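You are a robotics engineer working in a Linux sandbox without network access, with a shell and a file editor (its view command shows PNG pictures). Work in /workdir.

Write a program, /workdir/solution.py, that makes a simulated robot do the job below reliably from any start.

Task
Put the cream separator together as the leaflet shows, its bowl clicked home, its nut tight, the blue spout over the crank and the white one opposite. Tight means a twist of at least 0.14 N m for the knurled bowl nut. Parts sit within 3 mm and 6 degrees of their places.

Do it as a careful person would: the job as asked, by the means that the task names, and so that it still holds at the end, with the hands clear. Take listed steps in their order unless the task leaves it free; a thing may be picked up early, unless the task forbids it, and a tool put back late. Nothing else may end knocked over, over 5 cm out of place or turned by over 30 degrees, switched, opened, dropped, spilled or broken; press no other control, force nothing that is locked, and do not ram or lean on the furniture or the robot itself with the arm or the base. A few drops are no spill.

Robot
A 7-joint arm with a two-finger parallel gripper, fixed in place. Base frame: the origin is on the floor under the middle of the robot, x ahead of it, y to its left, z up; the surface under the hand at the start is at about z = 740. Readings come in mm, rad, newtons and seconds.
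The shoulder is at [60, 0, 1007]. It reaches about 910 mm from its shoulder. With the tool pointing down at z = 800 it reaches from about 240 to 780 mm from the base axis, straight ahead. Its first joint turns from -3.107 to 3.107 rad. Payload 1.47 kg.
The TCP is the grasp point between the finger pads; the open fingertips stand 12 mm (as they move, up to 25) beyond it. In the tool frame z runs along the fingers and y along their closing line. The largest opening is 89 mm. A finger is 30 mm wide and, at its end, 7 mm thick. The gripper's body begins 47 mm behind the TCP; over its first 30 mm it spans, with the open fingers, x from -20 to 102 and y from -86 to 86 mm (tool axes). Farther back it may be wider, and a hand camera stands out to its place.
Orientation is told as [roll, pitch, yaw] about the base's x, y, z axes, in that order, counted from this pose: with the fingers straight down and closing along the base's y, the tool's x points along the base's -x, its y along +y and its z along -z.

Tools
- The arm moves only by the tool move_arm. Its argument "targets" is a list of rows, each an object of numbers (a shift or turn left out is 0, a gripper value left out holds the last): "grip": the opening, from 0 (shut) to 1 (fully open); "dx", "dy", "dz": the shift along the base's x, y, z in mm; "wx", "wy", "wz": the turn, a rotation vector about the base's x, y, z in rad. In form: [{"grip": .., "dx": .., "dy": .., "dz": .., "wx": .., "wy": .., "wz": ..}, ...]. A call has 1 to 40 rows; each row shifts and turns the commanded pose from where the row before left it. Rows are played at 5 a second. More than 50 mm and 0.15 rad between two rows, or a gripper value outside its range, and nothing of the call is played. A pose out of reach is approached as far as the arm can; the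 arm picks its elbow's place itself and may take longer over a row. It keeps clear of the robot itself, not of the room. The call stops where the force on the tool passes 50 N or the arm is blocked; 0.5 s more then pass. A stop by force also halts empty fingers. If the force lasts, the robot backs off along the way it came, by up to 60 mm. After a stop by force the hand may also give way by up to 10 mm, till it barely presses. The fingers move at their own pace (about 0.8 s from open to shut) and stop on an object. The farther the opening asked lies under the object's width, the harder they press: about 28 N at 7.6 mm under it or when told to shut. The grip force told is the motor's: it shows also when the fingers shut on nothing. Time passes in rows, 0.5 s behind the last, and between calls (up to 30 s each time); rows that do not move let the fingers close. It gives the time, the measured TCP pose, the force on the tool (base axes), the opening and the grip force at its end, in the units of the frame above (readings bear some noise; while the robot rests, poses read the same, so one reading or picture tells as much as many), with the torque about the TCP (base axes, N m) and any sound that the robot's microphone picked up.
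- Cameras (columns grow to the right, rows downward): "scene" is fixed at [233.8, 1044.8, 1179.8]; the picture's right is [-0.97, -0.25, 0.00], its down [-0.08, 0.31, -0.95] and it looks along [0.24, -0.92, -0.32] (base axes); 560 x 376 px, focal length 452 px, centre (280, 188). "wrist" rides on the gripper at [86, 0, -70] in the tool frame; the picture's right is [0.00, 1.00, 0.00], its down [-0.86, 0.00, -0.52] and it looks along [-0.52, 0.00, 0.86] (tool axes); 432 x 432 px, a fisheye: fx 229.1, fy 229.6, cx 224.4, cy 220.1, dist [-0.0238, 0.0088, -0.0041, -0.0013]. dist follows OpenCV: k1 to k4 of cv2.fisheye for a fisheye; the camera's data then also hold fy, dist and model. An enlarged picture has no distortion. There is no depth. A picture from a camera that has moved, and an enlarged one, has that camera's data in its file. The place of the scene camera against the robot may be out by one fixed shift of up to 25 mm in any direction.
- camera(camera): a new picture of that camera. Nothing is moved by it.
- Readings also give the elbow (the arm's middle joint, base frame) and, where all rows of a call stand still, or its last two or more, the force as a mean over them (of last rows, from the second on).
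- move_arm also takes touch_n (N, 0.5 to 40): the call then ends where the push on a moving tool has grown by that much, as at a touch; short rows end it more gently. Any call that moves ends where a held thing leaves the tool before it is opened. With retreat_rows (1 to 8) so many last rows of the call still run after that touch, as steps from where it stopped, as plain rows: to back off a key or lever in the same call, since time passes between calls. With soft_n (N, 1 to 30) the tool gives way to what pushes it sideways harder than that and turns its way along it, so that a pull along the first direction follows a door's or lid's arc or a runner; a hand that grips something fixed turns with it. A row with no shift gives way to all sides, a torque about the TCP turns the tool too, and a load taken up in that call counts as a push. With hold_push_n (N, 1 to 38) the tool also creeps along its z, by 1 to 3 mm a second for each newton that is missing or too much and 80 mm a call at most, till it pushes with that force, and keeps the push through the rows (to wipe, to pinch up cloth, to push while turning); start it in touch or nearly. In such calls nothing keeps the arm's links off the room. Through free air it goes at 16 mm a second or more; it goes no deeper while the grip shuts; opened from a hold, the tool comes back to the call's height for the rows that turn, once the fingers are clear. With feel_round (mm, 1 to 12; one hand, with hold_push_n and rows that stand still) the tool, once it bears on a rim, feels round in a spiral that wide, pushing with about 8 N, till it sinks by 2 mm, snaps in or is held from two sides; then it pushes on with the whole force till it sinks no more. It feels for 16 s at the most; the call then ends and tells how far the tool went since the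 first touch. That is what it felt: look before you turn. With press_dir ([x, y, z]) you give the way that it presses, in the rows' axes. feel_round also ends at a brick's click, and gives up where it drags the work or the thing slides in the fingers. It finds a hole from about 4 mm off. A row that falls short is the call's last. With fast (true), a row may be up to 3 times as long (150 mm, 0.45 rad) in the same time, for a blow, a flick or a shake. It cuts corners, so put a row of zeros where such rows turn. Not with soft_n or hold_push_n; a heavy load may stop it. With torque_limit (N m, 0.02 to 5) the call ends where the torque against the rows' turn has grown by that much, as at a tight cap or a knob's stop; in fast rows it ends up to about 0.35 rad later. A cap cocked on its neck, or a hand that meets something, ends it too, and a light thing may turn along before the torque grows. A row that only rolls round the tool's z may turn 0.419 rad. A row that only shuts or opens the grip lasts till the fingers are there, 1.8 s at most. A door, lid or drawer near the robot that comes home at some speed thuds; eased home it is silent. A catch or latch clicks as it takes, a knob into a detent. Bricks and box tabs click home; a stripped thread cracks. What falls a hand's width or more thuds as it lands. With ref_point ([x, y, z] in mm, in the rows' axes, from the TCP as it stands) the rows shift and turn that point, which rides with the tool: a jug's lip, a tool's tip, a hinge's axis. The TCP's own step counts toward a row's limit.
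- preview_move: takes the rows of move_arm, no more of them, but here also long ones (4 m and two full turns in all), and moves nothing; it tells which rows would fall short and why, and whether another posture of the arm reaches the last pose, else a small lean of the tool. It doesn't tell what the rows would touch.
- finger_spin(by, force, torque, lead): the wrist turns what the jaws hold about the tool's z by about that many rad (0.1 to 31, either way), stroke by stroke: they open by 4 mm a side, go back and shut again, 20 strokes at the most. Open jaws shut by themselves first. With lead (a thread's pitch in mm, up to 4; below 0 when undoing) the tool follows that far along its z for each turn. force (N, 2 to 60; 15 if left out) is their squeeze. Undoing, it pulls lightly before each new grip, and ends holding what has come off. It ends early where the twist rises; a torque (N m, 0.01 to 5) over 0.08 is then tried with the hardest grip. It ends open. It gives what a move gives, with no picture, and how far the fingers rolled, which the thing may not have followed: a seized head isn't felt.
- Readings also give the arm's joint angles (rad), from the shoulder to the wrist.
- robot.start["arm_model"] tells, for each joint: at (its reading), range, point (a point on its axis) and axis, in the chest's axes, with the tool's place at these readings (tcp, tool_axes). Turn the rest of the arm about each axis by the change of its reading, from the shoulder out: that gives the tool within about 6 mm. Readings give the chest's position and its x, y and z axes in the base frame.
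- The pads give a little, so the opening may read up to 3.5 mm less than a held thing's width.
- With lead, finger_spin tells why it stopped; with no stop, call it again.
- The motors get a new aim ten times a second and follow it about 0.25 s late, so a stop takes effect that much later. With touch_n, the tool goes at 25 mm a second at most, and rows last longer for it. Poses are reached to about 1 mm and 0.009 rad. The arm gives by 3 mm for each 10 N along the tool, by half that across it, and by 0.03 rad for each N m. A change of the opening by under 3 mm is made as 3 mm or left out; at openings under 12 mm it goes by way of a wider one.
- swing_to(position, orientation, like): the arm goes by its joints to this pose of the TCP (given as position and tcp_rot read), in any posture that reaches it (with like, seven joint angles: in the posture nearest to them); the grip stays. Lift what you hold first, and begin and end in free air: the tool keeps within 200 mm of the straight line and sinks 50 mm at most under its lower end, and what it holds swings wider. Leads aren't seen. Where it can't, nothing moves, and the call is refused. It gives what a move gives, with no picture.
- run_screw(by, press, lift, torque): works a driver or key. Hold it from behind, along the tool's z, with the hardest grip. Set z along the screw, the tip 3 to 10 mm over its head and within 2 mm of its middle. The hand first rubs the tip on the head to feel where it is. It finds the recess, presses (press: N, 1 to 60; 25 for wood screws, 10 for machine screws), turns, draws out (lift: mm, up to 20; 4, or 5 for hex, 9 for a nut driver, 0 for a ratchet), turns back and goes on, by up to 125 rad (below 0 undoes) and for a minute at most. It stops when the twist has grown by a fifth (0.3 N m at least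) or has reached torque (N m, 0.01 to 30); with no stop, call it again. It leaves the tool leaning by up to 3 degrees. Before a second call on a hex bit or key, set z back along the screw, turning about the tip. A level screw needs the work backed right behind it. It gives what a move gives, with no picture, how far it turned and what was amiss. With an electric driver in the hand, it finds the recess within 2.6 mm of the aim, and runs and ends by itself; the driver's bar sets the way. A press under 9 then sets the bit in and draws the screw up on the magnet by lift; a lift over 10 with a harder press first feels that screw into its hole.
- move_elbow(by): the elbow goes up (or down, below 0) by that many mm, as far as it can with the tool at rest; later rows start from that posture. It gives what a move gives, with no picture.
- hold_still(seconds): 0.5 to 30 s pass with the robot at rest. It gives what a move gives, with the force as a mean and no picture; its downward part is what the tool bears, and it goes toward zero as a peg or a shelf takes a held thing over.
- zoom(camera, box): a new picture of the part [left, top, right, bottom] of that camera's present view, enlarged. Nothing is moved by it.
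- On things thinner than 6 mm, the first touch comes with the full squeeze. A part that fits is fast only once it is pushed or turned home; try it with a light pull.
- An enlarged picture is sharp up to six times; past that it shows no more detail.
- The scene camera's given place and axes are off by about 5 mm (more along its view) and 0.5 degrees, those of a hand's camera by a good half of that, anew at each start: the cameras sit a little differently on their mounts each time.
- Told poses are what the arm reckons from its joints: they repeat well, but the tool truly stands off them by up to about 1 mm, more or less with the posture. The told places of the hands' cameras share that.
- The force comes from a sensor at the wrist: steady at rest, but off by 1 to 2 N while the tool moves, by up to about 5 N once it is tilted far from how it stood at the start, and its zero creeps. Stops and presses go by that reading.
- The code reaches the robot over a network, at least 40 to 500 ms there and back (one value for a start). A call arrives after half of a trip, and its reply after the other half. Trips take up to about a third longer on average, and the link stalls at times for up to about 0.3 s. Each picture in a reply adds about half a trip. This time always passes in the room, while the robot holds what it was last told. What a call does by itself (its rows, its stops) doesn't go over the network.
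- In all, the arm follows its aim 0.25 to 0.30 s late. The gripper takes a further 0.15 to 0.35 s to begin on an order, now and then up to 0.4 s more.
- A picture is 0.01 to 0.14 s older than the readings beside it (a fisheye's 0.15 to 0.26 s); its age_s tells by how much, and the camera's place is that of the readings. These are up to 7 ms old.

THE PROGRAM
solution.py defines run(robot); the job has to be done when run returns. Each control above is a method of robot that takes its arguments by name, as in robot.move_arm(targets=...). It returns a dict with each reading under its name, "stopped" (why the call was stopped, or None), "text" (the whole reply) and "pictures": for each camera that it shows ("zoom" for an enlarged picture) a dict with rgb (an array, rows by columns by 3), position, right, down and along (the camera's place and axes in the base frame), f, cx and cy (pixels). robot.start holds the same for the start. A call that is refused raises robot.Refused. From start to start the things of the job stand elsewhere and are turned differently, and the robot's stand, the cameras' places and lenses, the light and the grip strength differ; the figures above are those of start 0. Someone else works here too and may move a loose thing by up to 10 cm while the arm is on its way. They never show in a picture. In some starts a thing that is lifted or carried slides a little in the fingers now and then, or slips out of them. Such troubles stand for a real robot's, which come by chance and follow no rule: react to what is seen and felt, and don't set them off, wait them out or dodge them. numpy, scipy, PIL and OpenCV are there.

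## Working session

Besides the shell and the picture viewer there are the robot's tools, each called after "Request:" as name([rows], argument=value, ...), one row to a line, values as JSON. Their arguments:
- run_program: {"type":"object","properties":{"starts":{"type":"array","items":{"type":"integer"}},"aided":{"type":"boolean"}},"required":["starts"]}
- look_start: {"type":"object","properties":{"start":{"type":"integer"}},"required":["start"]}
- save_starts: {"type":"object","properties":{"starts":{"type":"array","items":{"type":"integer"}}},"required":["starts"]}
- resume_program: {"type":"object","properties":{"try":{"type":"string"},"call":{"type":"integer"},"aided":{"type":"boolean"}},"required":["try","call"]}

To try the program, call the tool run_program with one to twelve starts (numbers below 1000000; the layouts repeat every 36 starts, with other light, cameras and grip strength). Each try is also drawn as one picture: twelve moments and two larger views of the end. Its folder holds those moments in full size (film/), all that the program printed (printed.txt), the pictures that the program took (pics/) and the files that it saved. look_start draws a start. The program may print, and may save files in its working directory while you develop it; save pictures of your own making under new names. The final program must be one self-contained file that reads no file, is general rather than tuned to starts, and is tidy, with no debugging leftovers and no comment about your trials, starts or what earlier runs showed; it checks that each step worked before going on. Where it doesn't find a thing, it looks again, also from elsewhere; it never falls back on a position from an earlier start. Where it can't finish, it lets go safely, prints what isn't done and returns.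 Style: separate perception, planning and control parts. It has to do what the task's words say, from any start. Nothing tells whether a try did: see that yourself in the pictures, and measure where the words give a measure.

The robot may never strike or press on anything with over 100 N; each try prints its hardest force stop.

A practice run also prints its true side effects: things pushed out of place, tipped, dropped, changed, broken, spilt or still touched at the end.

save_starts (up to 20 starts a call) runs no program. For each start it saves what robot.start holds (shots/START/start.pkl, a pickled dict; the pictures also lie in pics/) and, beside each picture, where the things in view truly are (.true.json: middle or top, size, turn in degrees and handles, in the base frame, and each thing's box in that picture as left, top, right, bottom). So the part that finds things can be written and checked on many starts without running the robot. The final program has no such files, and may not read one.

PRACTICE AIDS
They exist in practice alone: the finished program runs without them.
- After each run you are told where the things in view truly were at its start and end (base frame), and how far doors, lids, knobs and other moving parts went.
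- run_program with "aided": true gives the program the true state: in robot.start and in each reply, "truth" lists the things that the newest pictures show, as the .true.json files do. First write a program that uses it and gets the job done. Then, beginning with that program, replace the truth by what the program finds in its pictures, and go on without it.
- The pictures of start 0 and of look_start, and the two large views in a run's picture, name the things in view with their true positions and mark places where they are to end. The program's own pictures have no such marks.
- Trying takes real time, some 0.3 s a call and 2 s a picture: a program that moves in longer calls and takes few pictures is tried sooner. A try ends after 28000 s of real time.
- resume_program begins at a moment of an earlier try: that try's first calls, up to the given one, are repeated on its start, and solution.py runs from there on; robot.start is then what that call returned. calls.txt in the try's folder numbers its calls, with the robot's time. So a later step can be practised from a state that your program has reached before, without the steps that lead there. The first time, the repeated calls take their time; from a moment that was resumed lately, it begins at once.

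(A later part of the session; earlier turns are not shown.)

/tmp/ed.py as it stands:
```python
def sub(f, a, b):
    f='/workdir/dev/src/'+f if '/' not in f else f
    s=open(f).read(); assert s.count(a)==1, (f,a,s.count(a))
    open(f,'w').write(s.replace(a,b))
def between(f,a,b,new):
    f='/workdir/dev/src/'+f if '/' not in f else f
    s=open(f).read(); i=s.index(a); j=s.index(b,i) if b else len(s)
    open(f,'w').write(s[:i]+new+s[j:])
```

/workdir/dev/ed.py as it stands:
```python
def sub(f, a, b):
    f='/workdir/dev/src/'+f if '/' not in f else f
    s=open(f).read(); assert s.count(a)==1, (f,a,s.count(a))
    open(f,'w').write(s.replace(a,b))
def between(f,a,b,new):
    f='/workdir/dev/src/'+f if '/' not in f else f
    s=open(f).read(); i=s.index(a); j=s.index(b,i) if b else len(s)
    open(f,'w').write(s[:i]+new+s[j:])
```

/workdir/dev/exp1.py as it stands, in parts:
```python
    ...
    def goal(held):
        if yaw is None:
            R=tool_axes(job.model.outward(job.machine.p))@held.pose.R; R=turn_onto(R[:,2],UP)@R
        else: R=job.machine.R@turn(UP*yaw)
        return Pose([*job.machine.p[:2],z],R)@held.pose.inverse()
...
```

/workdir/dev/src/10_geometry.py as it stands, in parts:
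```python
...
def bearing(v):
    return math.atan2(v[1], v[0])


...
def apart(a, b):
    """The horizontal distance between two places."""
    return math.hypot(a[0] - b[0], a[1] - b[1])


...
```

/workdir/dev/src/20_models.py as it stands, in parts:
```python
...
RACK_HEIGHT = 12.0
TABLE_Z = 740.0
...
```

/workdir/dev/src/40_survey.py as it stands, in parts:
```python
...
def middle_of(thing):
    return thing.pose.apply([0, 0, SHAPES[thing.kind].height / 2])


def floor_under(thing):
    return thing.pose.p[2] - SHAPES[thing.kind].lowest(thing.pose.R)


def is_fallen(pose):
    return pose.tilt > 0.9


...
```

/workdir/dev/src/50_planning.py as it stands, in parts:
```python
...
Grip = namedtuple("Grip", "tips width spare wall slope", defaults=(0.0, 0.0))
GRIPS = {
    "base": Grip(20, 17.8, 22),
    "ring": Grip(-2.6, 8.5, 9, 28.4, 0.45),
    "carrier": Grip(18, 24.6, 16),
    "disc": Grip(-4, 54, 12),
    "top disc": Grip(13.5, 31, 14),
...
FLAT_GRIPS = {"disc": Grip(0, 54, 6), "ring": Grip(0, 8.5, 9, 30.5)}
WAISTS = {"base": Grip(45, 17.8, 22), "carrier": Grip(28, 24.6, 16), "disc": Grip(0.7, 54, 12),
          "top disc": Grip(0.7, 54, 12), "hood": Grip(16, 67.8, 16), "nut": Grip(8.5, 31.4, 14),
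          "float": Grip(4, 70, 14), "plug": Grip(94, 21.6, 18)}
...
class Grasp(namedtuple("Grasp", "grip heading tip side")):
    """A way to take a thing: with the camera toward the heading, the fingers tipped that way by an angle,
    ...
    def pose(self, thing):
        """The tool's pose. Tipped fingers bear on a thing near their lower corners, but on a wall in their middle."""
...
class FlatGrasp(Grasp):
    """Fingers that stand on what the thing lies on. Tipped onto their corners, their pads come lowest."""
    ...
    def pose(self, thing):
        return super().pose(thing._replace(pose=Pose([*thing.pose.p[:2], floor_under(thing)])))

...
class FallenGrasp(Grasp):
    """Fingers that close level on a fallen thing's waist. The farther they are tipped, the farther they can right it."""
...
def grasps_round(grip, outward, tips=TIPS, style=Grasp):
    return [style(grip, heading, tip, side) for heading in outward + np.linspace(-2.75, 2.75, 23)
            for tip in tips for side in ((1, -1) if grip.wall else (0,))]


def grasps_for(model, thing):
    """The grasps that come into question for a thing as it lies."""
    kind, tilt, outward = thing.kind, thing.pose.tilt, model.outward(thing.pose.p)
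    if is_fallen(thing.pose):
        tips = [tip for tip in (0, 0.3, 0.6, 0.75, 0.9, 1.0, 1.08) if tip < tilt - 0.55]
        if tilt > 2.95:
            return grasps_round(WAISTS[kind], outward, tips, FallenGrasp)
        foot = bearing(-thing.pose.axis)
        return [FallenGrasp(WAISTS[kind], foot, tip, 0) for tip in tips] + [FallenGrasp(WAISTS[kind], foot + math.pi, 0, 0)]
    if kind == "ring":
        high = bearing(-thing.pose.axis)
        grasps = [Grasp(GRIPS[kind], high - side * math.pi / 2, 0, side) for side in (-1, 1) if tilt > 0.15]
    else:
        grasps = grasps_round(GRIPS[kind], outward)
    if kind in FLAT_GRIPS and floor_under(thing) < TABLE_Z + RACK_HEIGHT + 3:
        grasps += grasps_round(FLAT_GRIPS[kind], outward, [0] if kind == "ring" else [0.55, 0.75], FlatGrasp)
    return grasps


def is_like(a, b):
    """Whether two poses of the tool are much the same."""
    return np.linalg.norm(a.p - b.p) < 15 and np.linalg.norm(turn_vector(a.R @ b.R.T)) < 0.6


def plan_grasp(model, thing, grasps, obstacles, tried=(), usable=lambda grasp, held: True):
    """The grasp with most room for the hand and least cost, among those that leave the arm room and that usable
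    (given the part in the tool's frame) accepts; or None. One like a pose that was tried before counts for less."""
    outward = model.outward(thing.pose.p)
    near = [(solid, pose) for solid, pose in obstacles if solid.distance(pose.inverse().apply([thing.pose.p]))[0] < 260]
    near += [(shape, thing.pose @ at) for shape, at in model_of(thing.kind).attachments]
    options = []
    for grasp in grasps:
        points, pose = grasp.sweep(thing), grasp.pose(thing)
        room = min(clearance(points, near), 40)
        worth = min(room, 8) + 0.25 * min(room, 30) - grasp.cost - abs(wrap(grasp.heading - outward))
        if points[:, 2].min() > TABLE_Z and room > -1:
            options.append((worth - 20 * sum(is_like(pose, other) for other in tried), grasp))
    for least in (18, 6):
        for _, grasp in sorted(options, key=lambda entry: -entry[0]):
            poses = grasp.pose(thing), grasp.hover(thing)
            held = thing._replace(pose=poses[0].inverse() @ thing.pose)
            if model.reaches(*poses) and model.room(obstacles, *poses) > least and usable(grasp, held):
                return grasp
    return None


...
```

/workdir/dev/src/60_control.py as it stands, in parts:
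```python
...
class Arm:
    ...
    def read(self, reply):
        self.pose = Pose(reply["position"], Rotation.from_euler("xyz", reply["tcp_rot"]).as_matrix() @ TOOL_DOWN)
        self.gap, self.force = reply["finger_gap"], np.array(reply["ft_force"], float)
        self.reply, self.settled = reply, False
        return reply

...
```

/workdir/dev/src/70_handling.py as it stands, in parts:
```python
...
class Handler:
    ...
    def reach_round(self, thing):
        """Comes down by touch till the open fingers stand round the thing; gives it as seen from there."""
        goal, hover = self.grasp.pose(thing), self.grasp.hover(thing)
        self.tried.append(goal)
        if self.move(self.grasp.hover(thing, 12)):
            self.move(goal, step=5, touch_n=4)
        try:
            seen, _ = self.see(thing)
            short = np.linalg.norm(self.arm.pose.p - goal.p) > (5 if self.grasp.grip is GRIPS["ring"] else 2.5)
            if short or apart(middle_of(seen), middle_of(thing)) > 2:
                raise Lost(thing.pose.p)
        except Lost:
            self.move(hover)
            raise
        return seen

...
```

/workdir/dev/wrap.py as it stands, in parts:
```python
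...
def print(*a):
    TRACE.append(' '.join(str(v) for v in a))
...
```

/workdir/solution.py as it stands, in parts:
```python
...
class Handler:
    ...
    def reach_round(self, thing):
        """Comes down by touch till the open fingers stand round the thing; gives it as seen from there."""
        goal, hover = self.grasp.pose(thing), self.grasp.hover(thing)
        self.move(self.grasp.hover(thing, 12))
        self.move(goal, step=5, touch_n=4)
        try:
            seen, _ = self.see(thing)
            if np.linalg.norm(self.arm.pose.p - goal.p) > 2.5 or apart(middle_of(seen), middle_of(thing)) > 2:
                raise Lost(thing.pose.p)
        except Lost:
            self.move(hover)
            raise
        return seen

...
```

```bash
cd /workdir; python3 - <<'E'
exec(open('/workdir/dev/ed.py').read())
f='50_planning.py'
between(f,'def grasps_for(','def is_like','''def lies_low(thing):
    return floor_under(thing) < TABLE_Z + RACK_HEIGHT + 3


def grasps_for_ring(ring, outward):
    """A ring that leans is pinched at its high side if that stands free enough, else at its low side."""
    if not lies_low(ring):
        return grasps_round(GRIPS["ring"], outward, [0])
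    if ring.pose.tilt < 0.15:
        return grasps_round(FLAT_GRIPS["ring"], outward, [0], FlatGrasp)
    high = bearing(-ring.pose.axis)
    return ([Grasp(GRIPS["ring"], high - side * math.pi / 2, 0, side) for side in (-1, 1) if ring.pose.tilt > 0.27]
            + [FlatGrasp(FLAT_GRIPS["ring"], high + side * math.pi / 2, 0, side) for side in (-1, 1)])


def grasps_for(model, thing):
    """The grasps that come into question for a thing as it lies."""
    kind, tilt, outward = thing.kind, thing.pose.tilt, model.outward(thing.pose.p)
    if kind == "ring":
        return grasps_for_ring(thing, outward)
    if is_fallen(thing.pose):
        tips = [tip for tip in (0, 0.3, 0.6, 0.75, 0.9, 1.0, 1.08) if tip < tilt - 0.55]
        if tilt > 2.95:
            return grasps_round(WAISTS[kind], outward, tips, FallenGrasp)
        foot = bearing(-thing.pose.axis)
        return [FallenGrasp(WAISTS[kind], foot, tip, 0) for tip in tips] + [FallenGrasp(WAISTS[kind], foot + math.pi, 0, 0)]
    grasps = grasps_round(GRIPS[kind], outward)
    if kind in FLAT_GRIPS and lies_low(thing):
        grasps += grasps_round(FLAT_GRIPS[kind], outward, [0.55, 0.75], FlatGrasp)
    return grasps


''')
sub(f,'worth - 20 * sum(','worth - 40 * sum(')
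sub(f,'"ring": Grip(-2.6, 8.5, 9, 28.4, 0.45)','"ring": Grip(-3.2, 8.5, 8, 28.6, 0.39)')
sub('70_handling.py','''            short = np.linalg.norm(self.arm.pose.p - goal.p) > (5 if self.grasp.grip is GRIPS["ring"] else 2.5)
            if short or apart(middle_of(seen), middle_of(thing)) > 2:
''','''            if np.linalg.norm(self.arm.pose.p - goal.p) > 2.5 or apart(middle_of(seen), middle_of(thing)) > 2:
''')
E
cat > /tmp/a.py <<'E'
exec(open('/workdir/dev/lib.py').read())
# lateral offset of the jaws' mid-plane from the ring's pinch middle
for tips,wall,slope in ((-2.6,28.4,.45),(-3.2,28.6,.39),(-3.2,28.8,.39)):
    n=np.array([math.cos(slope),-math.sin(slope)]); a=np.array([math.sin(slope),math.cos(slope)])
    inner=np.array([[26.1,0],[26.1,3]])-[wall,tips]; outer=np.array([[35,0],[35,3]])-[wall,tips]
    print(tips,wall,slope,'inner',(inner@n).round(1),(inner@a).round(1),'outer',(outer@n).round(1),(outer@a).round(1))
E
python3 /tmp/a.py
```

```text
-2.6 28.4 0.45 inner [-3.2 -4.5] [1.3 4. ] outer [4.8 3.5] [5.2 7.9]
-3.2 28.6 0.39 inner [-3.5 -4.7] [2.  4.8] outer [4.7 3.6] [5.4 8.2]
-3.2 28.8 0.39 inner [-3.7 -4.9] [1.9 4.7] outer [4.5 3.4] [5.3 8.1]
```

```bash
cd /workdir; ls; ls dev dev/src; wc -l dev/src/*.py; cat dev/full.py; cat dev/build.py
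```

```text
dev
pics
runs
shots
solution.py
start0
dev:
base.py
build.py
cam0.npy
dropfn.py
ed.py
exp1.py
exp2.py
exp3.py
exp4.py
exp5.py
exp6.py
exp7.py
exp8.py
full.py
geo.py
kin_tmp.py
lib.py
measure.py
mont.py
refit.py
replay.py
show.py
src
stress.py
t_astray.py
t_plan.py
t_plan2.py
t_survey.py
tr.sh
vis_tmp.py
wrap.py

dev/src:
10_geometry.py
20_models.py
30_vision.py
40_survey.py
45_closeup.py
50_planning.py
60_control.py
70_handling.py
80_job.py
   99 dev/src/10_geometry.py
  228 dev/src/20_models.py
  282 dev/src/30_vision.py
  209 dev/src/40_survey.py
  202 dev/src/45_closeup.py
  366 dev/src/50_planning.py
  111 dev/src/60_control.py
  246 dev/src/70_handling.py
  227 dev/src/80_job.py
 1970 total
def experiment(job): full(job)
"""build.py final | build.py dev exp.py [run checkpoint]"""
import sys,glob,pickle,base64,zlib
src=''.join(open(f).read() for f in sorted(glob.glob('/workdir/dev/src/*.py')))
if sys.argv[1]=='dev':
    res=None
    if len(sys.argv)>3:
        z=pickle.load(open(f'/workdir/runs/{sys.argv[3]}/log.pkl','rb'))['states'][sys.argv[4]]
        res=base64.b64encode(z).decode(); print('resume at call',pickle.loads(zlib.decompress(z))['n'])
    src+=open('/workdir/dev/wrap.py').read()+f'\nRESUME={res!r}\n'+open(sys.argv[2]).read()
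compile(src,'solution.py','exec')
open('/workdir/solution.py','w').write(src)
```

```bash
cd /workdir; cat dev/src/80_job.py
```

```text
# ======================================================================== control: the job

ATTEMPTS = 9
NUT_TORQUE = 0.25


class Job:
    def __init__(self, robot):
        self.arm = Arm(robot)
        self.model, self.eye = self.arm.model, Eye(robot, self.arm)
        self.scene = self.hand = None

    def do(self):
        self.get_ready()
        for kind in ORDER:
            self.mount(kind)

    # ---- getting to know the table

    def look_over(self, views):
        pictures = []
        for view in views:
            self.arm.swing(view_pose(self.model, view))
            pictures.append(self.eye.look_ahead())
            learn_wood(pictures[-1])
        return pictures

    def calibrate_on(self, body):
        """Looks at the machine from all round; that tells how the camera sits and where the spindle is."""
        top, pictures = body.pose.apply([0, 0, 130]), []
        rim = body.pose.apply(SHAPES["body"].skin())
        for k, angle in enumerate(np.linspace(-2.6, 2.6, 6)):
            self.arm.swing(Pose(top + UP * (120, 70)[k % 2], tool_axes(self.model.outward(top) + angle)))
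            pictures.append(self.eye.look_at(rim[rim[:, 2] > TABLE_Z + 110], 12))
        self.arm.shift(UP * 110)
        pose, share = calibrate(self.eye.rig, SHAPES["body"], body.pose, pictures)
        return Thing("body", pose, share)

    def get_ready(self):
        """Finds the machine, calibrates the camera on it, then finds the parts."""
        pictures = []
        for views in (OVERVIEW, SECOND_OVERVIEW):
            pictures += self.look_over(views)
            found = survey(pictures, Ground(pictures), Counter(["body"]))
            body = self.calibrate_on(found[0]) if found else None
            if body and is_clear(body):
                break
        else:
            raise Trouble("the separator's body is not to be seen")
        for picture in pictures:
            picture.place()
        self.scene = Scene(with_turn(body, pictures), pictures)
        if self.scene.missing():
            self.scene = Scene(self.scene.body, pictures + self.look_over(SECOND_OVERVIEW))
        self.hand = Handler(self.arm, self.eye, self.scene)

    # ---- mounting a part

    def mount(self, kind):
        """Puts the next part of a kind in its place, beginning anew as often as it goes astray."""
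        fasten = {"base": self.click_base, "nut": self.tighten_nut}.get(kind)
        seat = self.scene.seat(kind)
        rest = seat.shifted(UP * SEATS[kind].proud)
        for _ in range(ATTEMPTS):
            try:
                thing = self.hand.find(kind)
                if not lies_between(thing, seat, rest):
                    self.set_on(thing, rest)
                    thing = self.note_on_machine(kind, rest)
                if fasten and lies_between(thing, seat, rest):
                    fastened = fasten(thing)
                    thing = self.note_on_machine(kind, seat)
                    if not fastened:
                        continue
                if is_home(thing, seat):
                    self.scene.forget(thing)
                    self.scene.mounted.append(thing)
                    return
            except Lost as lost:
                self.recover(kind, rest, lost)
        raise Trouble(f"the {kind} could not be put in its place")

    def note_on_machine(self, kind, seat):
        thing = self.hand.see_on_machine(kind, seat)
        if thing is None:
            raise Lost(seat.p)
        self.scene.loose.append(thing)
        return thing

    def recover(self, kind, seat, lost):
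        """Finds a part again; one that fell near the machine may have come to rest on it."""
        if apart(lost.place, seat.p) < 130:
            self.hand.shift(UP * 50)
            thing = self.hand.see_on_machine(kind, seat)
            if thing:
                self.scene.loose.append(thing)
                return
        self.hand.look_for(kind, lost.place)

    def set_on(self, thing, seat):
        hand = self.hand
        if thing.kind != "ring":
            hand.pick_up(thing)
            hand.lower_onto(seat)
            hand.release()
        elif apart(thing.pose.p, seat.p) < 25:
            self.nudge_ring(thing, seat)
        else:
            for _ in range(3):
                thing = self.tip_ring(thing) if self.scene.is_waiting(thing) else thing
            hand.pick_up(thing)
            self.lay_ring(seat)

    # ---- the ring

    def tip_ring(self, ring):
        """The stand leaves no room for a finger inside the ring. So the ring is raised at one side, between two
        ribs, and pushed across till it leans on the stand. Gives the ring as it lies then."""
        hand = self.hand
        ring, picture = hand.hover_over(ring, grasps_round(RING_SPAN, self.model.outward(ring.pose.p), [0]))
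        if not self.scene.is_waiting(ring):
            return ring
        self.scene.stand = Pose([*ring.pose.p[:2], TABLE_Z])
        between = rib_bearing(ring, picture) + math.pi / 4
        ring, _ = hand.hover_over(ring, [Grasp(RING_SPAN, between + k * math.pi / 2, 0, 0) for k in range(4)])
        ring = hand.reach_round(ring)
        self.arm.set_gap(RING_SPAN.width - 4)
        across = self.arm.aim.R[:, 1]
        hinge = Pose(ring.pose.p - 26 * across)
        self.arm.move(hinge.turned(turn(np.cross(across, UP) * 0.14)) @ hinge.inverse() @ self.arm.aim)
        self.arm.shift(-15.5 * across, step=4)
        self.arm.set_gap(80)
        self.arm.shift(UP * 40)
        seen = locate_tipped_ring(ring, [hand.picture_of(ring, 30)])
        self.scene.forget(ring)
        if not is_clear(seen):
            raise Lost(ring.pose.p)
        self.scene.loose.append(seen)
        return seen

    def lay_ring(self, seat):
        """Hooks the ring's far side over the bowl's shoulder first, then draws the near side across."""
        hand = self.hand
        flat = hand.target_on(seat)
        far = unit((flat.p - (flat @ hand.held.pose.inverse()).p) * [1, 1, 0])
        hand.bring_over(flat.turned(turn(np.cross(UP, far) * 0.09)).shifted(1.5 * far), seat.p[2] + 14)
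        hand.sink_to(seat.p[2] + 4.2, 2, touch=2)
        hand.shift(-1.8 * far, touch_n=2)
        hand.release()

    def nudge_ring(self, ring, seat):
        """A ring that has caught on the bowl's shoulder is pushed in with a finger's corner where it sticks out."""
        hand, offset = self.hand, (ring.pose.p - seat.p) * [1, 1, 0]
        out = unit(offset + 10 * ring.pose.axis * [1, 1, 0])
        edge = ring.pose.p[2] - SHAPES["ring"].radius * (ring.pose.axis @ out)
        flat = Thing("ring", Pose([*ring.pose.p[:2], max(edge, seat.p[2])]))
        pushes = [Grasp(RING_PUSH, bearing(out) + side * math.pi / 2, tip, 0) for side in (-1, 1) for tip in (0.6, 0.75)]
        self.scene.forget(ring)
        hand.go_over(flat, pushes, self.scene.obstacles())
        hand.move(hand.grasp.hover(flat, 12))
        hand.move(hand.grasp.pose(flat), step=3, touch_n=2)
        hand.shift(-(offset @ out + 3.8) * out, step=2, touch_n=2)
        hand.shift(UP * 10 + 2 * out)
        hand.shift(UP * 50)

    # ---- the two parts that are made fast

    def reach_round_upright(self, thing):
        """Brings the upright fingers round a part that sits on the spindle's axis."""
        hand, centred = self.hand, thing._replace(pose=Pose([*self.scene.machine.p[:2], thing.pose.p[2]]))
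        hand.grasp = Grasp(GRIPS[thing.kind], self.model.outward(centred.pose.p), 0, 0)
        hand.travel(hand.grasp.hover(centred), hand.grasp.opening)
        self.scene.forget(thing)
        hand.move(hand.grasp.hover(centred, 12))
        if not hand.move(hand.grasp.pose(centred), step=5, touch_n=4):
            hand.move(hand.grasp.hover(centred))
            raise Lost(centred.pose.p)
        return centred

    def click_base(self, base):
        """Pushes the bowl's base down its spindle; tells whether it then holds against a light pull."""
        hand, outward = self.hand, level(self.model.outward(base.pose.p))
        hand.shut_on(self.reach_round_upright(base))
        for force in (31, 38):
            if hand.shift(-39 * UP - 4 * outward, step=1, touch_n=force):
                hand.move(self.arm.pose)
            fast = not hand.shift(UP * 10, step=1, touch_n=6)
            if fast:
                break
            hand.shift(-UP * 14, step=2, touch_n=4)
        hand.release()
        return fast

    def tighten_nut(self, nut):
        """Runs the nut down its thread; tells whether its twist rose to the torque that makes it tight."""
        self.reach_round_upright(nut)
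        tight = any(self.arm.spin(25, NUT_TORQUE) for _ in range(4))
        self.arm.shift(UP * 60)
        return tight

    # ---- ending

    def stand_clear(self):
        """Sets down what is held and takes the hand away from the work."""
        if self.hand.held:
            self.hand.put_aside()
        self.hand.travel(view_pose(self.model, (0.0, 400, 1150, 0.0), self.scene.top() + 110))

    def left_undone(self):
        return ORDER[len(self.scene.mounted) if self.scene else 0:]


def run(robot):
    job = Job(robot)
    try:
        job.do()
    except (Trouble, Lost, robot.Refused) as trouble:
        print(f"Stopped: {trouble}. Not in place: {', '.join(job.left_undone())}.")
    else:
        print("The separator is put together.")
    if job.hand:
        try:
            job.stand_clear()
        except (Trouble, Lost, robot.Refused) as trouble:
            print(f"The hand could not be taken clear: {trouble}.")
```

```bash
cd /workdir; cat dev/src/50_planning.py
```

```text
# ======================================================================== planning

class ArmModel:
    """The arm's joints, to tell what it reaches and in which posture (with the elbow up)."""

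    MOVED = [0, 1, 3, 4, 5, 6]
    LINK_RADIUS = 42.0

    def __init__(self, start):
        model, chest = start["arm_model"], np.array(start["chest position"])
        self.zero, self.limits = np.array(model["at"]), np.array(model["range"])
        self.points, self.axes = np.array(model["point"]) + chest, unit(np.array(model["axis"]))
        self.tool = Pose(np.array(model["tcp"]) + chest, np.array(model["tool_axes"]).T)
        self.shoulder = self.points[1]

    def outward(self, place):
        """The bearing of a place from the shoulder."""
        return bearing(place - self.shoulder)

    def forward(self, joints):
        """The tool's pose at these joint angles, and each joint's point and axis."""
        moved, points, axes = Pose([0, 0, 0]), [], []
        for point, axis, rotation in zip(self.points, self.axes, turn(self.axes * (joints - self.zero)[:, None])):
            points.append(moved.apply(point))
            axes.append(moved.R @ axis)
            moved = moved @ Pose(point - rotation @ point, rotation)
        return moved @ self.tool, np.array(points), np.array(axes)

    def solve(self, pose):
        """The joint angles that give this pose with room to spare, or None."""
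        outward = self.outward(pose.p)
        joints = np.array([outward, 0.3, 0, 1.6, 0, 1.3, wrap(outward - bearing(pose.R[:, 0]))])
        for _ in range(30):
            tool, points, axes = self.forward(joints)
            error = np.r_[pose.p - tool.p, 300 * turn_vector(pose.R @ tool.R.T)]
            if np.linalg.norm(error) < 0.5:
                inside = np.all(joints > self.limits[:, 0] + 0.1) and np.all(joints < self.limits[:, 1] - 0.1)
                return joints if inside and joints[3] > 0.6 else None
            jacobian = np.c_[np.cross(axes, tool.p - points), 300 * axes].T[:, self.MOVED]
            step = np.linalg.solve(jacobian.T @ jacobian + 100 * np.eye(6), jacobian.T @ error)
            joints[self.MOVED] += step * min(1, 0.5 / np.abs(step).max())
        return None

    def reaches(self, *poses):
        return all(self.solve(pose) is not None for pose in poses)

    def room(self, obstacles, *poses):
        """How far the wrist and the forearm stay from the things on the table at these poses of the tool."""
        spine = [self.shoulder]
        for joints in map(self.solve, poses):
            if joints is not None:
                _, points, axes = self.forward(joints)
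                spine += [points[5] - np.outer(np.arange(0, 350, 25), axes[4]),
                          points[5] + np.outer([-50, -25, 25, 50], axes[5])]
        things = [(solid, pose) for solid, pose in obstacles if not isinstance(solid, Ground)]
        return clearance(np.vstack(spine), things) - self.LINK_RADIUS


def hand_points(gap):
    """Points over the hand at this opening, in the tool's frame."""
    tip, half = finger_reach(gap), gap / 2
    finger = np.vstack([lattice([-15, -5, 5, 15], [0, 7], [0, -14, -28, -41]), lattice([-7, 7], [14], [-12, -26, -41]),
                        lattice([-14, 0, 14], [20], [-48]), lattice([-7, 7], [32], [-58]),
                        lattice([-7, 7], [46], [-68, -85])]) + [0, half, tip]
    return np.vstack([finger, finger * [1, -1, 1],
                      lattice(np.linspace(-25, 25, 5), np.linspace(-52, 52, 9), [-46]),
                      lattice([-32, 0, 32], [-52, -26, 0, 26, 52], [-75, -110, -155]),
                      lattice([-60, -45], [-18, 0, 18], [-75, -118]),
                      lattice([75, 92, 108], [-16, 0, 16], [-62, -100]), lattice([55], [0], [-105]),
                      lattice([-45, 0, 45], [-45, 0, 45], [-200, -280])])


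def clearance(points, obstacles):
    return min((float(solid.distance(pose.inverse().apply(points)).min()) for solid, pose in obstacles), default=math.inf)


# How each part is taken: the height of the fingertips over its foot, its width there, how much wider the
# fingers come down, and for a part that is pinched by its wall that wall's radius and the fingers' slope.
Grip = namedtuple("Grip", "tips width spare wall slope", defaults=(0.0, 0.0))
GRIPS = {
    "base": Grip(20, 17.8, 22),
    "ring": Grip(-3.2, 8.5, 8, 28.6, 0.39),
    "carrier": Grip(18, 24.6, 16),
    "disc": Grip(-4, 54, 12),
    "top disc": Grip(13.5, 31, 14),
    "hood": Grip(12, 67.8, 16),
    "nut": Grip(3.5, 31.4, 14),
    "white spout": Grip(38.5, 6, 7, 54.5),
    "blue spout": Grip(21, 6, 7, 54.5),
    "chamber": Grip(28, 6, 9, 40.5),
    "float": Grip(11, 13, 16),
    "tank": Grip(58, 6, 11, 73, 0.14),
    "plug": Grip(84, 21.6, 18),
}
RING_SPAN = Grip(-3, 70, 14)
RING_PUSH = Grip(0.9, 76, 0)

# The same for a thin part that lies flat, and for the waist of one that has fallen over.
FLAT_GRIPS = {"disc": Grip(0, 54, 6), "ring": Grip(0, 8.5, 9, 30.5)}
WAISTS = {"base": Grip(45, 17.8, 22), "carrier": Grip(28, 24.6, 16), "disc": Grip(0.7, 54, 12),
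          "top disc": Grip(0.7, 54, 12), "hood": Grip(16, 67.8, 16), "nut": Grip(8.5, 31.4, 14),
          "float": Grip(4, 70, 14), "plug": Grip(94, 21.6, 18)}
TIPS = (0, 0.15, 0.3, 0.45, 0.6, 0.75, -0.15, -0.3, -0.45)
HOVER = 55.0


class Grasp(namedtuple("Grasp", "grip heading tip side")):
    """A way to take a thing: with the camera toward the heading, the fingers tipped that way by an angle,
    and (for a wall) the thing's middle to one side of them."""

    aside = 6.0

    @property
    def opening(self):
        return self.grip.width + self.grip.spare

    @property
    def cost(self):
        return 12 * abs(self.tip) + 3 * (self.tip != 0)

    def serves_to_mount(self, kind):
        return True

    def pose(self, thing):
        """The tool's pose. Tipped fingers bear on a thing near their lower corners, but on a wall in their middle."""
        grip, out = self.grip, level(self.heading + self.side * math.pi / 2)
        R = lean(bearing(-out), grip.slope) @ lean(self.heading, self.tip) @ tool_axes(self.heading)
        aside = 0 if grip.wall else self.aside
        contact = grip.wall * out + UP * (grip.tips + (15 - aside) * math.sin(abs(self.tip)) * (grip.tips >= 0))
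        end = contact + aside * np.sign(self.tip) * R[:, 0]
        return Pose(thing.pose.p, turn_onto(UP, thing.pose.axis)) @ Pose(end - R[:, 2] * finger_reach(grip.width), R)

    def hover(self, thing, room=HOVER):
        """Where the tool waits with so much room under the fingers."""
        pose, shape = self.pose(thing), SHAPES[thing.kind]
        over = shape.radius + 10 if is_fallen(thing.pose) else shape.height - self.grip.tips
        return pose.shifted(way_out(pose, thing.pose) * (over + room))

    def sweep(self, thing):
        """Points over the open hand on its last way down."""
        pose = self.pose(thing)
        points = pose.apply(hand_points(self.opening))
        return np.vstack([points + way_out(pose, thing.pose) * rise for rise in (0, 25, 55)])


class FlatGrasp(Grasp):
    """Fingers that stand on what the thing lies on. Tipped onto their corners, their pads come lowest."""

    aside, cost = 13.0, 35.0

    def serves_to_mount(self, kind):
        return kind != "ring"

    def pose(self, thing):
        return super().pose(thing._replace(pose=Pose([*thing.pose.p[:2], floor_under(thing)])))

    def sweep(self, thing):
        return np.maximum(super().sweep(thing), [-math.inf, -math.inf, floor_under(thing) + 6])


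class FallenGrasp(Grasp):
    """Fingers that close level on a fallen thing's waist. The farther they are tipped, the farther they can right it."""

    @property
    def cost(self):
        return -20 * self.tip

    def serves_to_mount(self, kind):
        return kind == "plug"

    def pose(self, thing):
        R = lean(self.heading, self.tip) @ tool_axes(self.heading)
        waist = thing.pose.apply([0, 0, self.grip.tips])
        return Pose(waist + R @ [9 * np.sign(self.tip), 0, 5 - finger_reach(self.grip.width)], R)


def way_out(tool, part):
    """The direction in which open fingers come off a part: up its axis, as far as their pads allow."""
    closing, up = tool.R[:, 1], UP if is_fallen(part) else part.axis
    return unit(up - (up @ closing) * closing)


def grasps_round(grip, outward, tips=TIPS, style=Grasp):
    return [style(grip, heading, tip, side) for heading in outward + np.linspace(-2.75, 2.75, 23)
            for tip in tips for side in ((1, -1) if grip.wall else (0,))]


def lies_low(thing):
    return floor_under(thing) < TABLE_Z + RACK_HEIGHT + 3


def grasps_for_ring(ring, outward):
    """A ring that leans is pinched at its high side if that stands free enough, else at its low side."""
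    if not lies_low(ring):
        return grasps_round(GRIPS["ring"], outward, [0])
    if ring.pose.tilt < 0.15:
        return grasps_round(FLAT_GRIPS["ring"], outward, [0], FlatGrasp)
    high = bearing(-ring.pose.axis)
    return ([Grasp(GRIPS["ring"], high - side * math.pi / 2, 0, side) for side in (-1, 1) if ring.pose.tilt > 0.27]
            + [FlatGrasp(FLAT_GRIPS["ring"], high + side * math.pi / 2, 0, side) for side in (-1, 1)])


def grasps_for(model, thing):
    """The grasps that come into question for a thing as it lies."""
    kind, tilt, outward = thing.kind, thing.pose.tilt, model.outward(thing.pose.p)
    if kind == "ring":
        return grasps_for_ring(thing, outward)
    if is_fallen(thing.pose):
        tips = [tip for tip in (0, 0.3, 0.6, 0.75, 0.9, 1.0, 1.08) if tip < tilt - 0.55]
        if tilt > 2.95:
            return grasps_round(WAISTS[kind], outward, tips, FallenGrasp)
        foot = bearing(-thing.pose.axis)
        return [FallenGrasp(WAISTS[kind], foot, tip, 0) for tip in tips] + [FallenGrasp(WAISTS[kind], foot + math.pi, 0, 0)]
    grasps = grasps_round(GRIPS[kind], outward)
    if kind in FLAT_GRIPS and lies_low(thing):
        grasps += grasps_round(FLAT_GRIPS[kind], outward, [0.55, 0.75], FlatGrasp)
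    return grasps


def is_like(a, b):
    """Whether two poses of the tool are much the same."""
    return np.linalg.norm(a.p - b.p) < 15 and np.linalg.norm(turn_vector(a.R @ b.R.T)) < 0.6


def plan_grasp(model, thing, grasps, obstacles, tried=(), usable=lambda grasp, held: True):
    """The grasp with most room for the hand and least cost, among those that leave the arm room and that usable
    (given the part in the tool's frame) accepts; or None. One like a pose that was tried before counts for less."""
    outward = model.outward(thing.pose.p)
    near = [(solid, pose) for solid, pose in obstacles if solid.distance(pose.inverse().apply([thing.pose.p]))[0] < 260]
    near += [(shape, thing.pose @ at) for shape, at in model_of(thing.kind).attachments]
    options = []
    for grasp in grasps:
        points, pose = grasp.sweep(thing), grasp.pose(thing)
        room = min(clearance(points, near), 40)
        worth = min(room, 8) + 0.25 * min(room, 30) - grasp.cost - abs(wrap(grasp.heading - outward))
        if points[:, 2].min() > TABLE_Z and room > -1:
            options.append((worth - 40 * sum(is_like(pose, other) for other in tried), grasp))
    for least in (18, 6):
        for _, grasp in sorted(options, key=lambda entry: -entry[0]):
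            poses = grasp.pose(thing), grasp.hover(thing)
            held = thing._replace(pose=poses[0].inverse() @ thing.pose)
            if model.reaches(*poses) and model.room(obstacles, *poses) > least and usable(grasp, held):
                return grasp
    return None


HEADINGS = (0, 0.8, -0.8, 1.6, -1.6, 2.4, -2.4)


def mounted_pose(model, held, seat):
    """The pose of a held part on its seat, turned as suits the arm unless it has a tube (which the camera has to see);
    None where the arm cannot bring it there."""
    if held.kind in MARKED:
        poses = [seat] if held.pose.R[0, 0] > 0.3 else []
    else:
        turns = [tool_axes(model.outward(seat.p) + heading) @ held.pose.R for heading in HEADINGS]
        poses = [Pose(seat.p, turn_onto(R[:, 2], UP) @ R) for R in turns if R[2, 2] > 0.5]
    for pose in poses:
        tool = pose @ held.pose.inverse()
        if model.reaches(tool, tool.shifted(UP * 130)):
            return pose
    return None


def poses_on_spot(model, held, spot):
    """Poses in which the hand may set a part down on a spot, the most nearly upright (for the plug: lying) first."""
    wanted, poses = FALLEN_TILTS["plug"][0] * (held.kind == "plug"), []
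    for heading in model.outward(spot) + np.array(HEADINGS):
        turns = [lean(heading, tip) @ tool_axes(heading) @ held.pose.R for tip in np.arange(-1.0, 1.01, 0.04)]
        turns += [turn_onto(R[:, 2], UP) @ R for R in turns if R[2, 2] > 0.85][:1]
        poses += [resting(SHAPES[held.kind], R, TABLE_Z, spot) for R in turns]
    return sorted(poses, key=lambda pose: round(abs(pose.tilt - wanted), 2))


def poses_on_stand(model, held, stand):
    """Poses in which the held ring leans on its stand, with the pinched wall uppermost."""
    for heading in model.outward(stand.p) + np.array(HEADINGS):
        ring = Pose([0, 0, 0], tool_axes(heading)) @ held.pose
        far = unit(ring.p * [1, 1, 0])
        R = turn(np.cross(UP, far) * 0.33) @ turn_onto(ring.axis, UP) @ ring.R
        yield resting(SHAPES["ring"], R, TABLE_Z, stand.p + 20 * far)


def plan_set_down(model, held, gap, poses, obstacles):
    """The first of these poses of a held part that the arm reaches with the hand clear of all else, or None."""
    bulk = hand_points(gap)[hand_points(gap)[:, 2] < finger_reach(gap) - 30]
    for pose in poses:
        tool = pose @ held.pose.inverse()
        points = tool.apply(bulk)
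        if points[:, 2].min() > TABLE_Z + 4 and clearance(points, obstacles) > 10:
            if model.reaches(tool, tool.shifted(UP * 80)) and model.room(obstacles, tool) > 18:
                return pose
    return None


def plan_climb(model, pose, load, height, radius, obstacles):
    """How the tool gets its load (points in its frame) over a height and within a radius of the shoulder:
    straight up as far as it reaches, then inward. Gives the room on that way and its two poses."""
    rise = max(0.0, height - pose.apply(load)[:, 2].min())
    ups = (pose.shifted(UP * rise * share) for share in np.linspace(1, 0, 9))
    knee = next((up for up in ups if model.reaches(up)), pose)
    outward, inward = model.outward(pose.p), max(0.0, apart(pose.p, model.shoulder) - radius)
    best = (-math.inf, knee, None)
    for aside in (0, 60, -60, 120, -120):
        top = pose.shifted(UP * rise - inward * level(outward) + aside * level(outward + math.pi / 2))
        if model.reaches(top):
            way = [knee.shifted(share * (top.p - knee.p)) for share in np.linspace(0.2, 1, 7)]
            room = min(clearance(np.vstack([at.apply(load) for at in way]), obstacles), model.room(obstacles, *way[:5]))
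            best = max(best, (room, knee, top), key=lambda entry: min(entry[0], 15))
        if best[0] > 15:
            break
    return best


def plan_route(model, start, goal, load, height, obstacles):
    """Four poses: two that lead up from the start, and two that lead down to the goal. Between the middle ones
    the arm swings with its load over the given height."""
    best = (-math.inf, None)
    for radius in (620, 540, 460, 400):
        up, down = (plan_climb(model, pose, load, height, radius, obstacles) for pose in (start, goal))
        if up[2] and down[2]:
            first, last = model.solve(up[2]), model.solve(down[2])
            path = [model.forward(first + share * (last - first))[0] for share in np.linspace(0, 1, 25)]
            room = min(clearance(np.vstack([pose.apply(load) for pose in path]), obstacles), up[0], down[0])
            best = max(best, (room, [up[1], up[2], down[2], down[1]]), key=lambda entry: entry[0])
            if room > 15:
                break
    return best[1]


# Views over the table, as (bearing from the shoulder, distance, height, outward lean).
OVERVIEW = ([(a, 430, 1070, 0.3) for a in (0.95, 0.48, 0, -0.45, -0.9)]
            + [(-0.78, 590, 1060, 0.62)] + [(a, 630, 1060, 0.54) for a in (-0.5, -0.17, 0.17, 0.55, 0.95)])
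SECOND_OVERVIEW = ([(a, 560, 1040, 0.45) for a in (0.95, 0.7, 0.38, 0.05, -0.3, -0.65)]
                   + [(a, 410, 1030, 0.15) for a in (-0.95, -0.65, -0.25, 0.2, 0.65, 1.05)])


def views_of(model, place):
    """Two views of the table round a place."""
    outward, distance = model.outward(place), apart(place, model.shoulder)
    tip = float(np.interp(distance, [380, 520, 750], [0.05, 0.3, 0.54]))
    return [(outward + side, float(np.clip(distance - 100, 410, 630)), 1060, tip) for side in (-0.1, 0.1)]


def view_pose(model, view, least_height=0.0):
    angle, distance, height, tip = view
    place = model.shoulder * [1, 1, 0] + distance * level(angle) + max(height, least_height) * UP
    return Pose(place, lean(angle, tip) @ tool_axes(angle))


def plan_free_spots(model, ground, radius, obstacles):
    """A few places on the bare table, in easy reach, with much room for a part and the hand; the best first."""
    places, spots = ground.places[::3, ::3].reshape(-1, 3), []
    wood = ground.at(ground.STEP * cv2.distanceTransform(ground.bare, cv2.DIST_L2, 5), places)
    reach = np.linalg.norm((places - model.shoulder)[:, :2], axis=1)
    room = np.min([solid.distance(pose.inverse().apply(places + UP * rise))
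                   for solid, pose in obstacles for rise in (10, 90)], axis=0) - radius
    margin = np.minimum(wood, places[:, 0] - ground.edge - 20) - radius
    fit_for_it = (margin > 15) & (room > 10) & (reach > 360) & (reach < 660) & (np.abs(places[:, 1]) < 520)
    worth = np.minimum(room, 100) - 0.1 * np.abs(reach - 520)
    for place in places[fit_for_it][np.argsort(-worth[fit_for_it])]:
        if len(spots) < 6 and all(apart(place, spot) > 60 for spot in spots):
            spots.append(place)
    return spots
```

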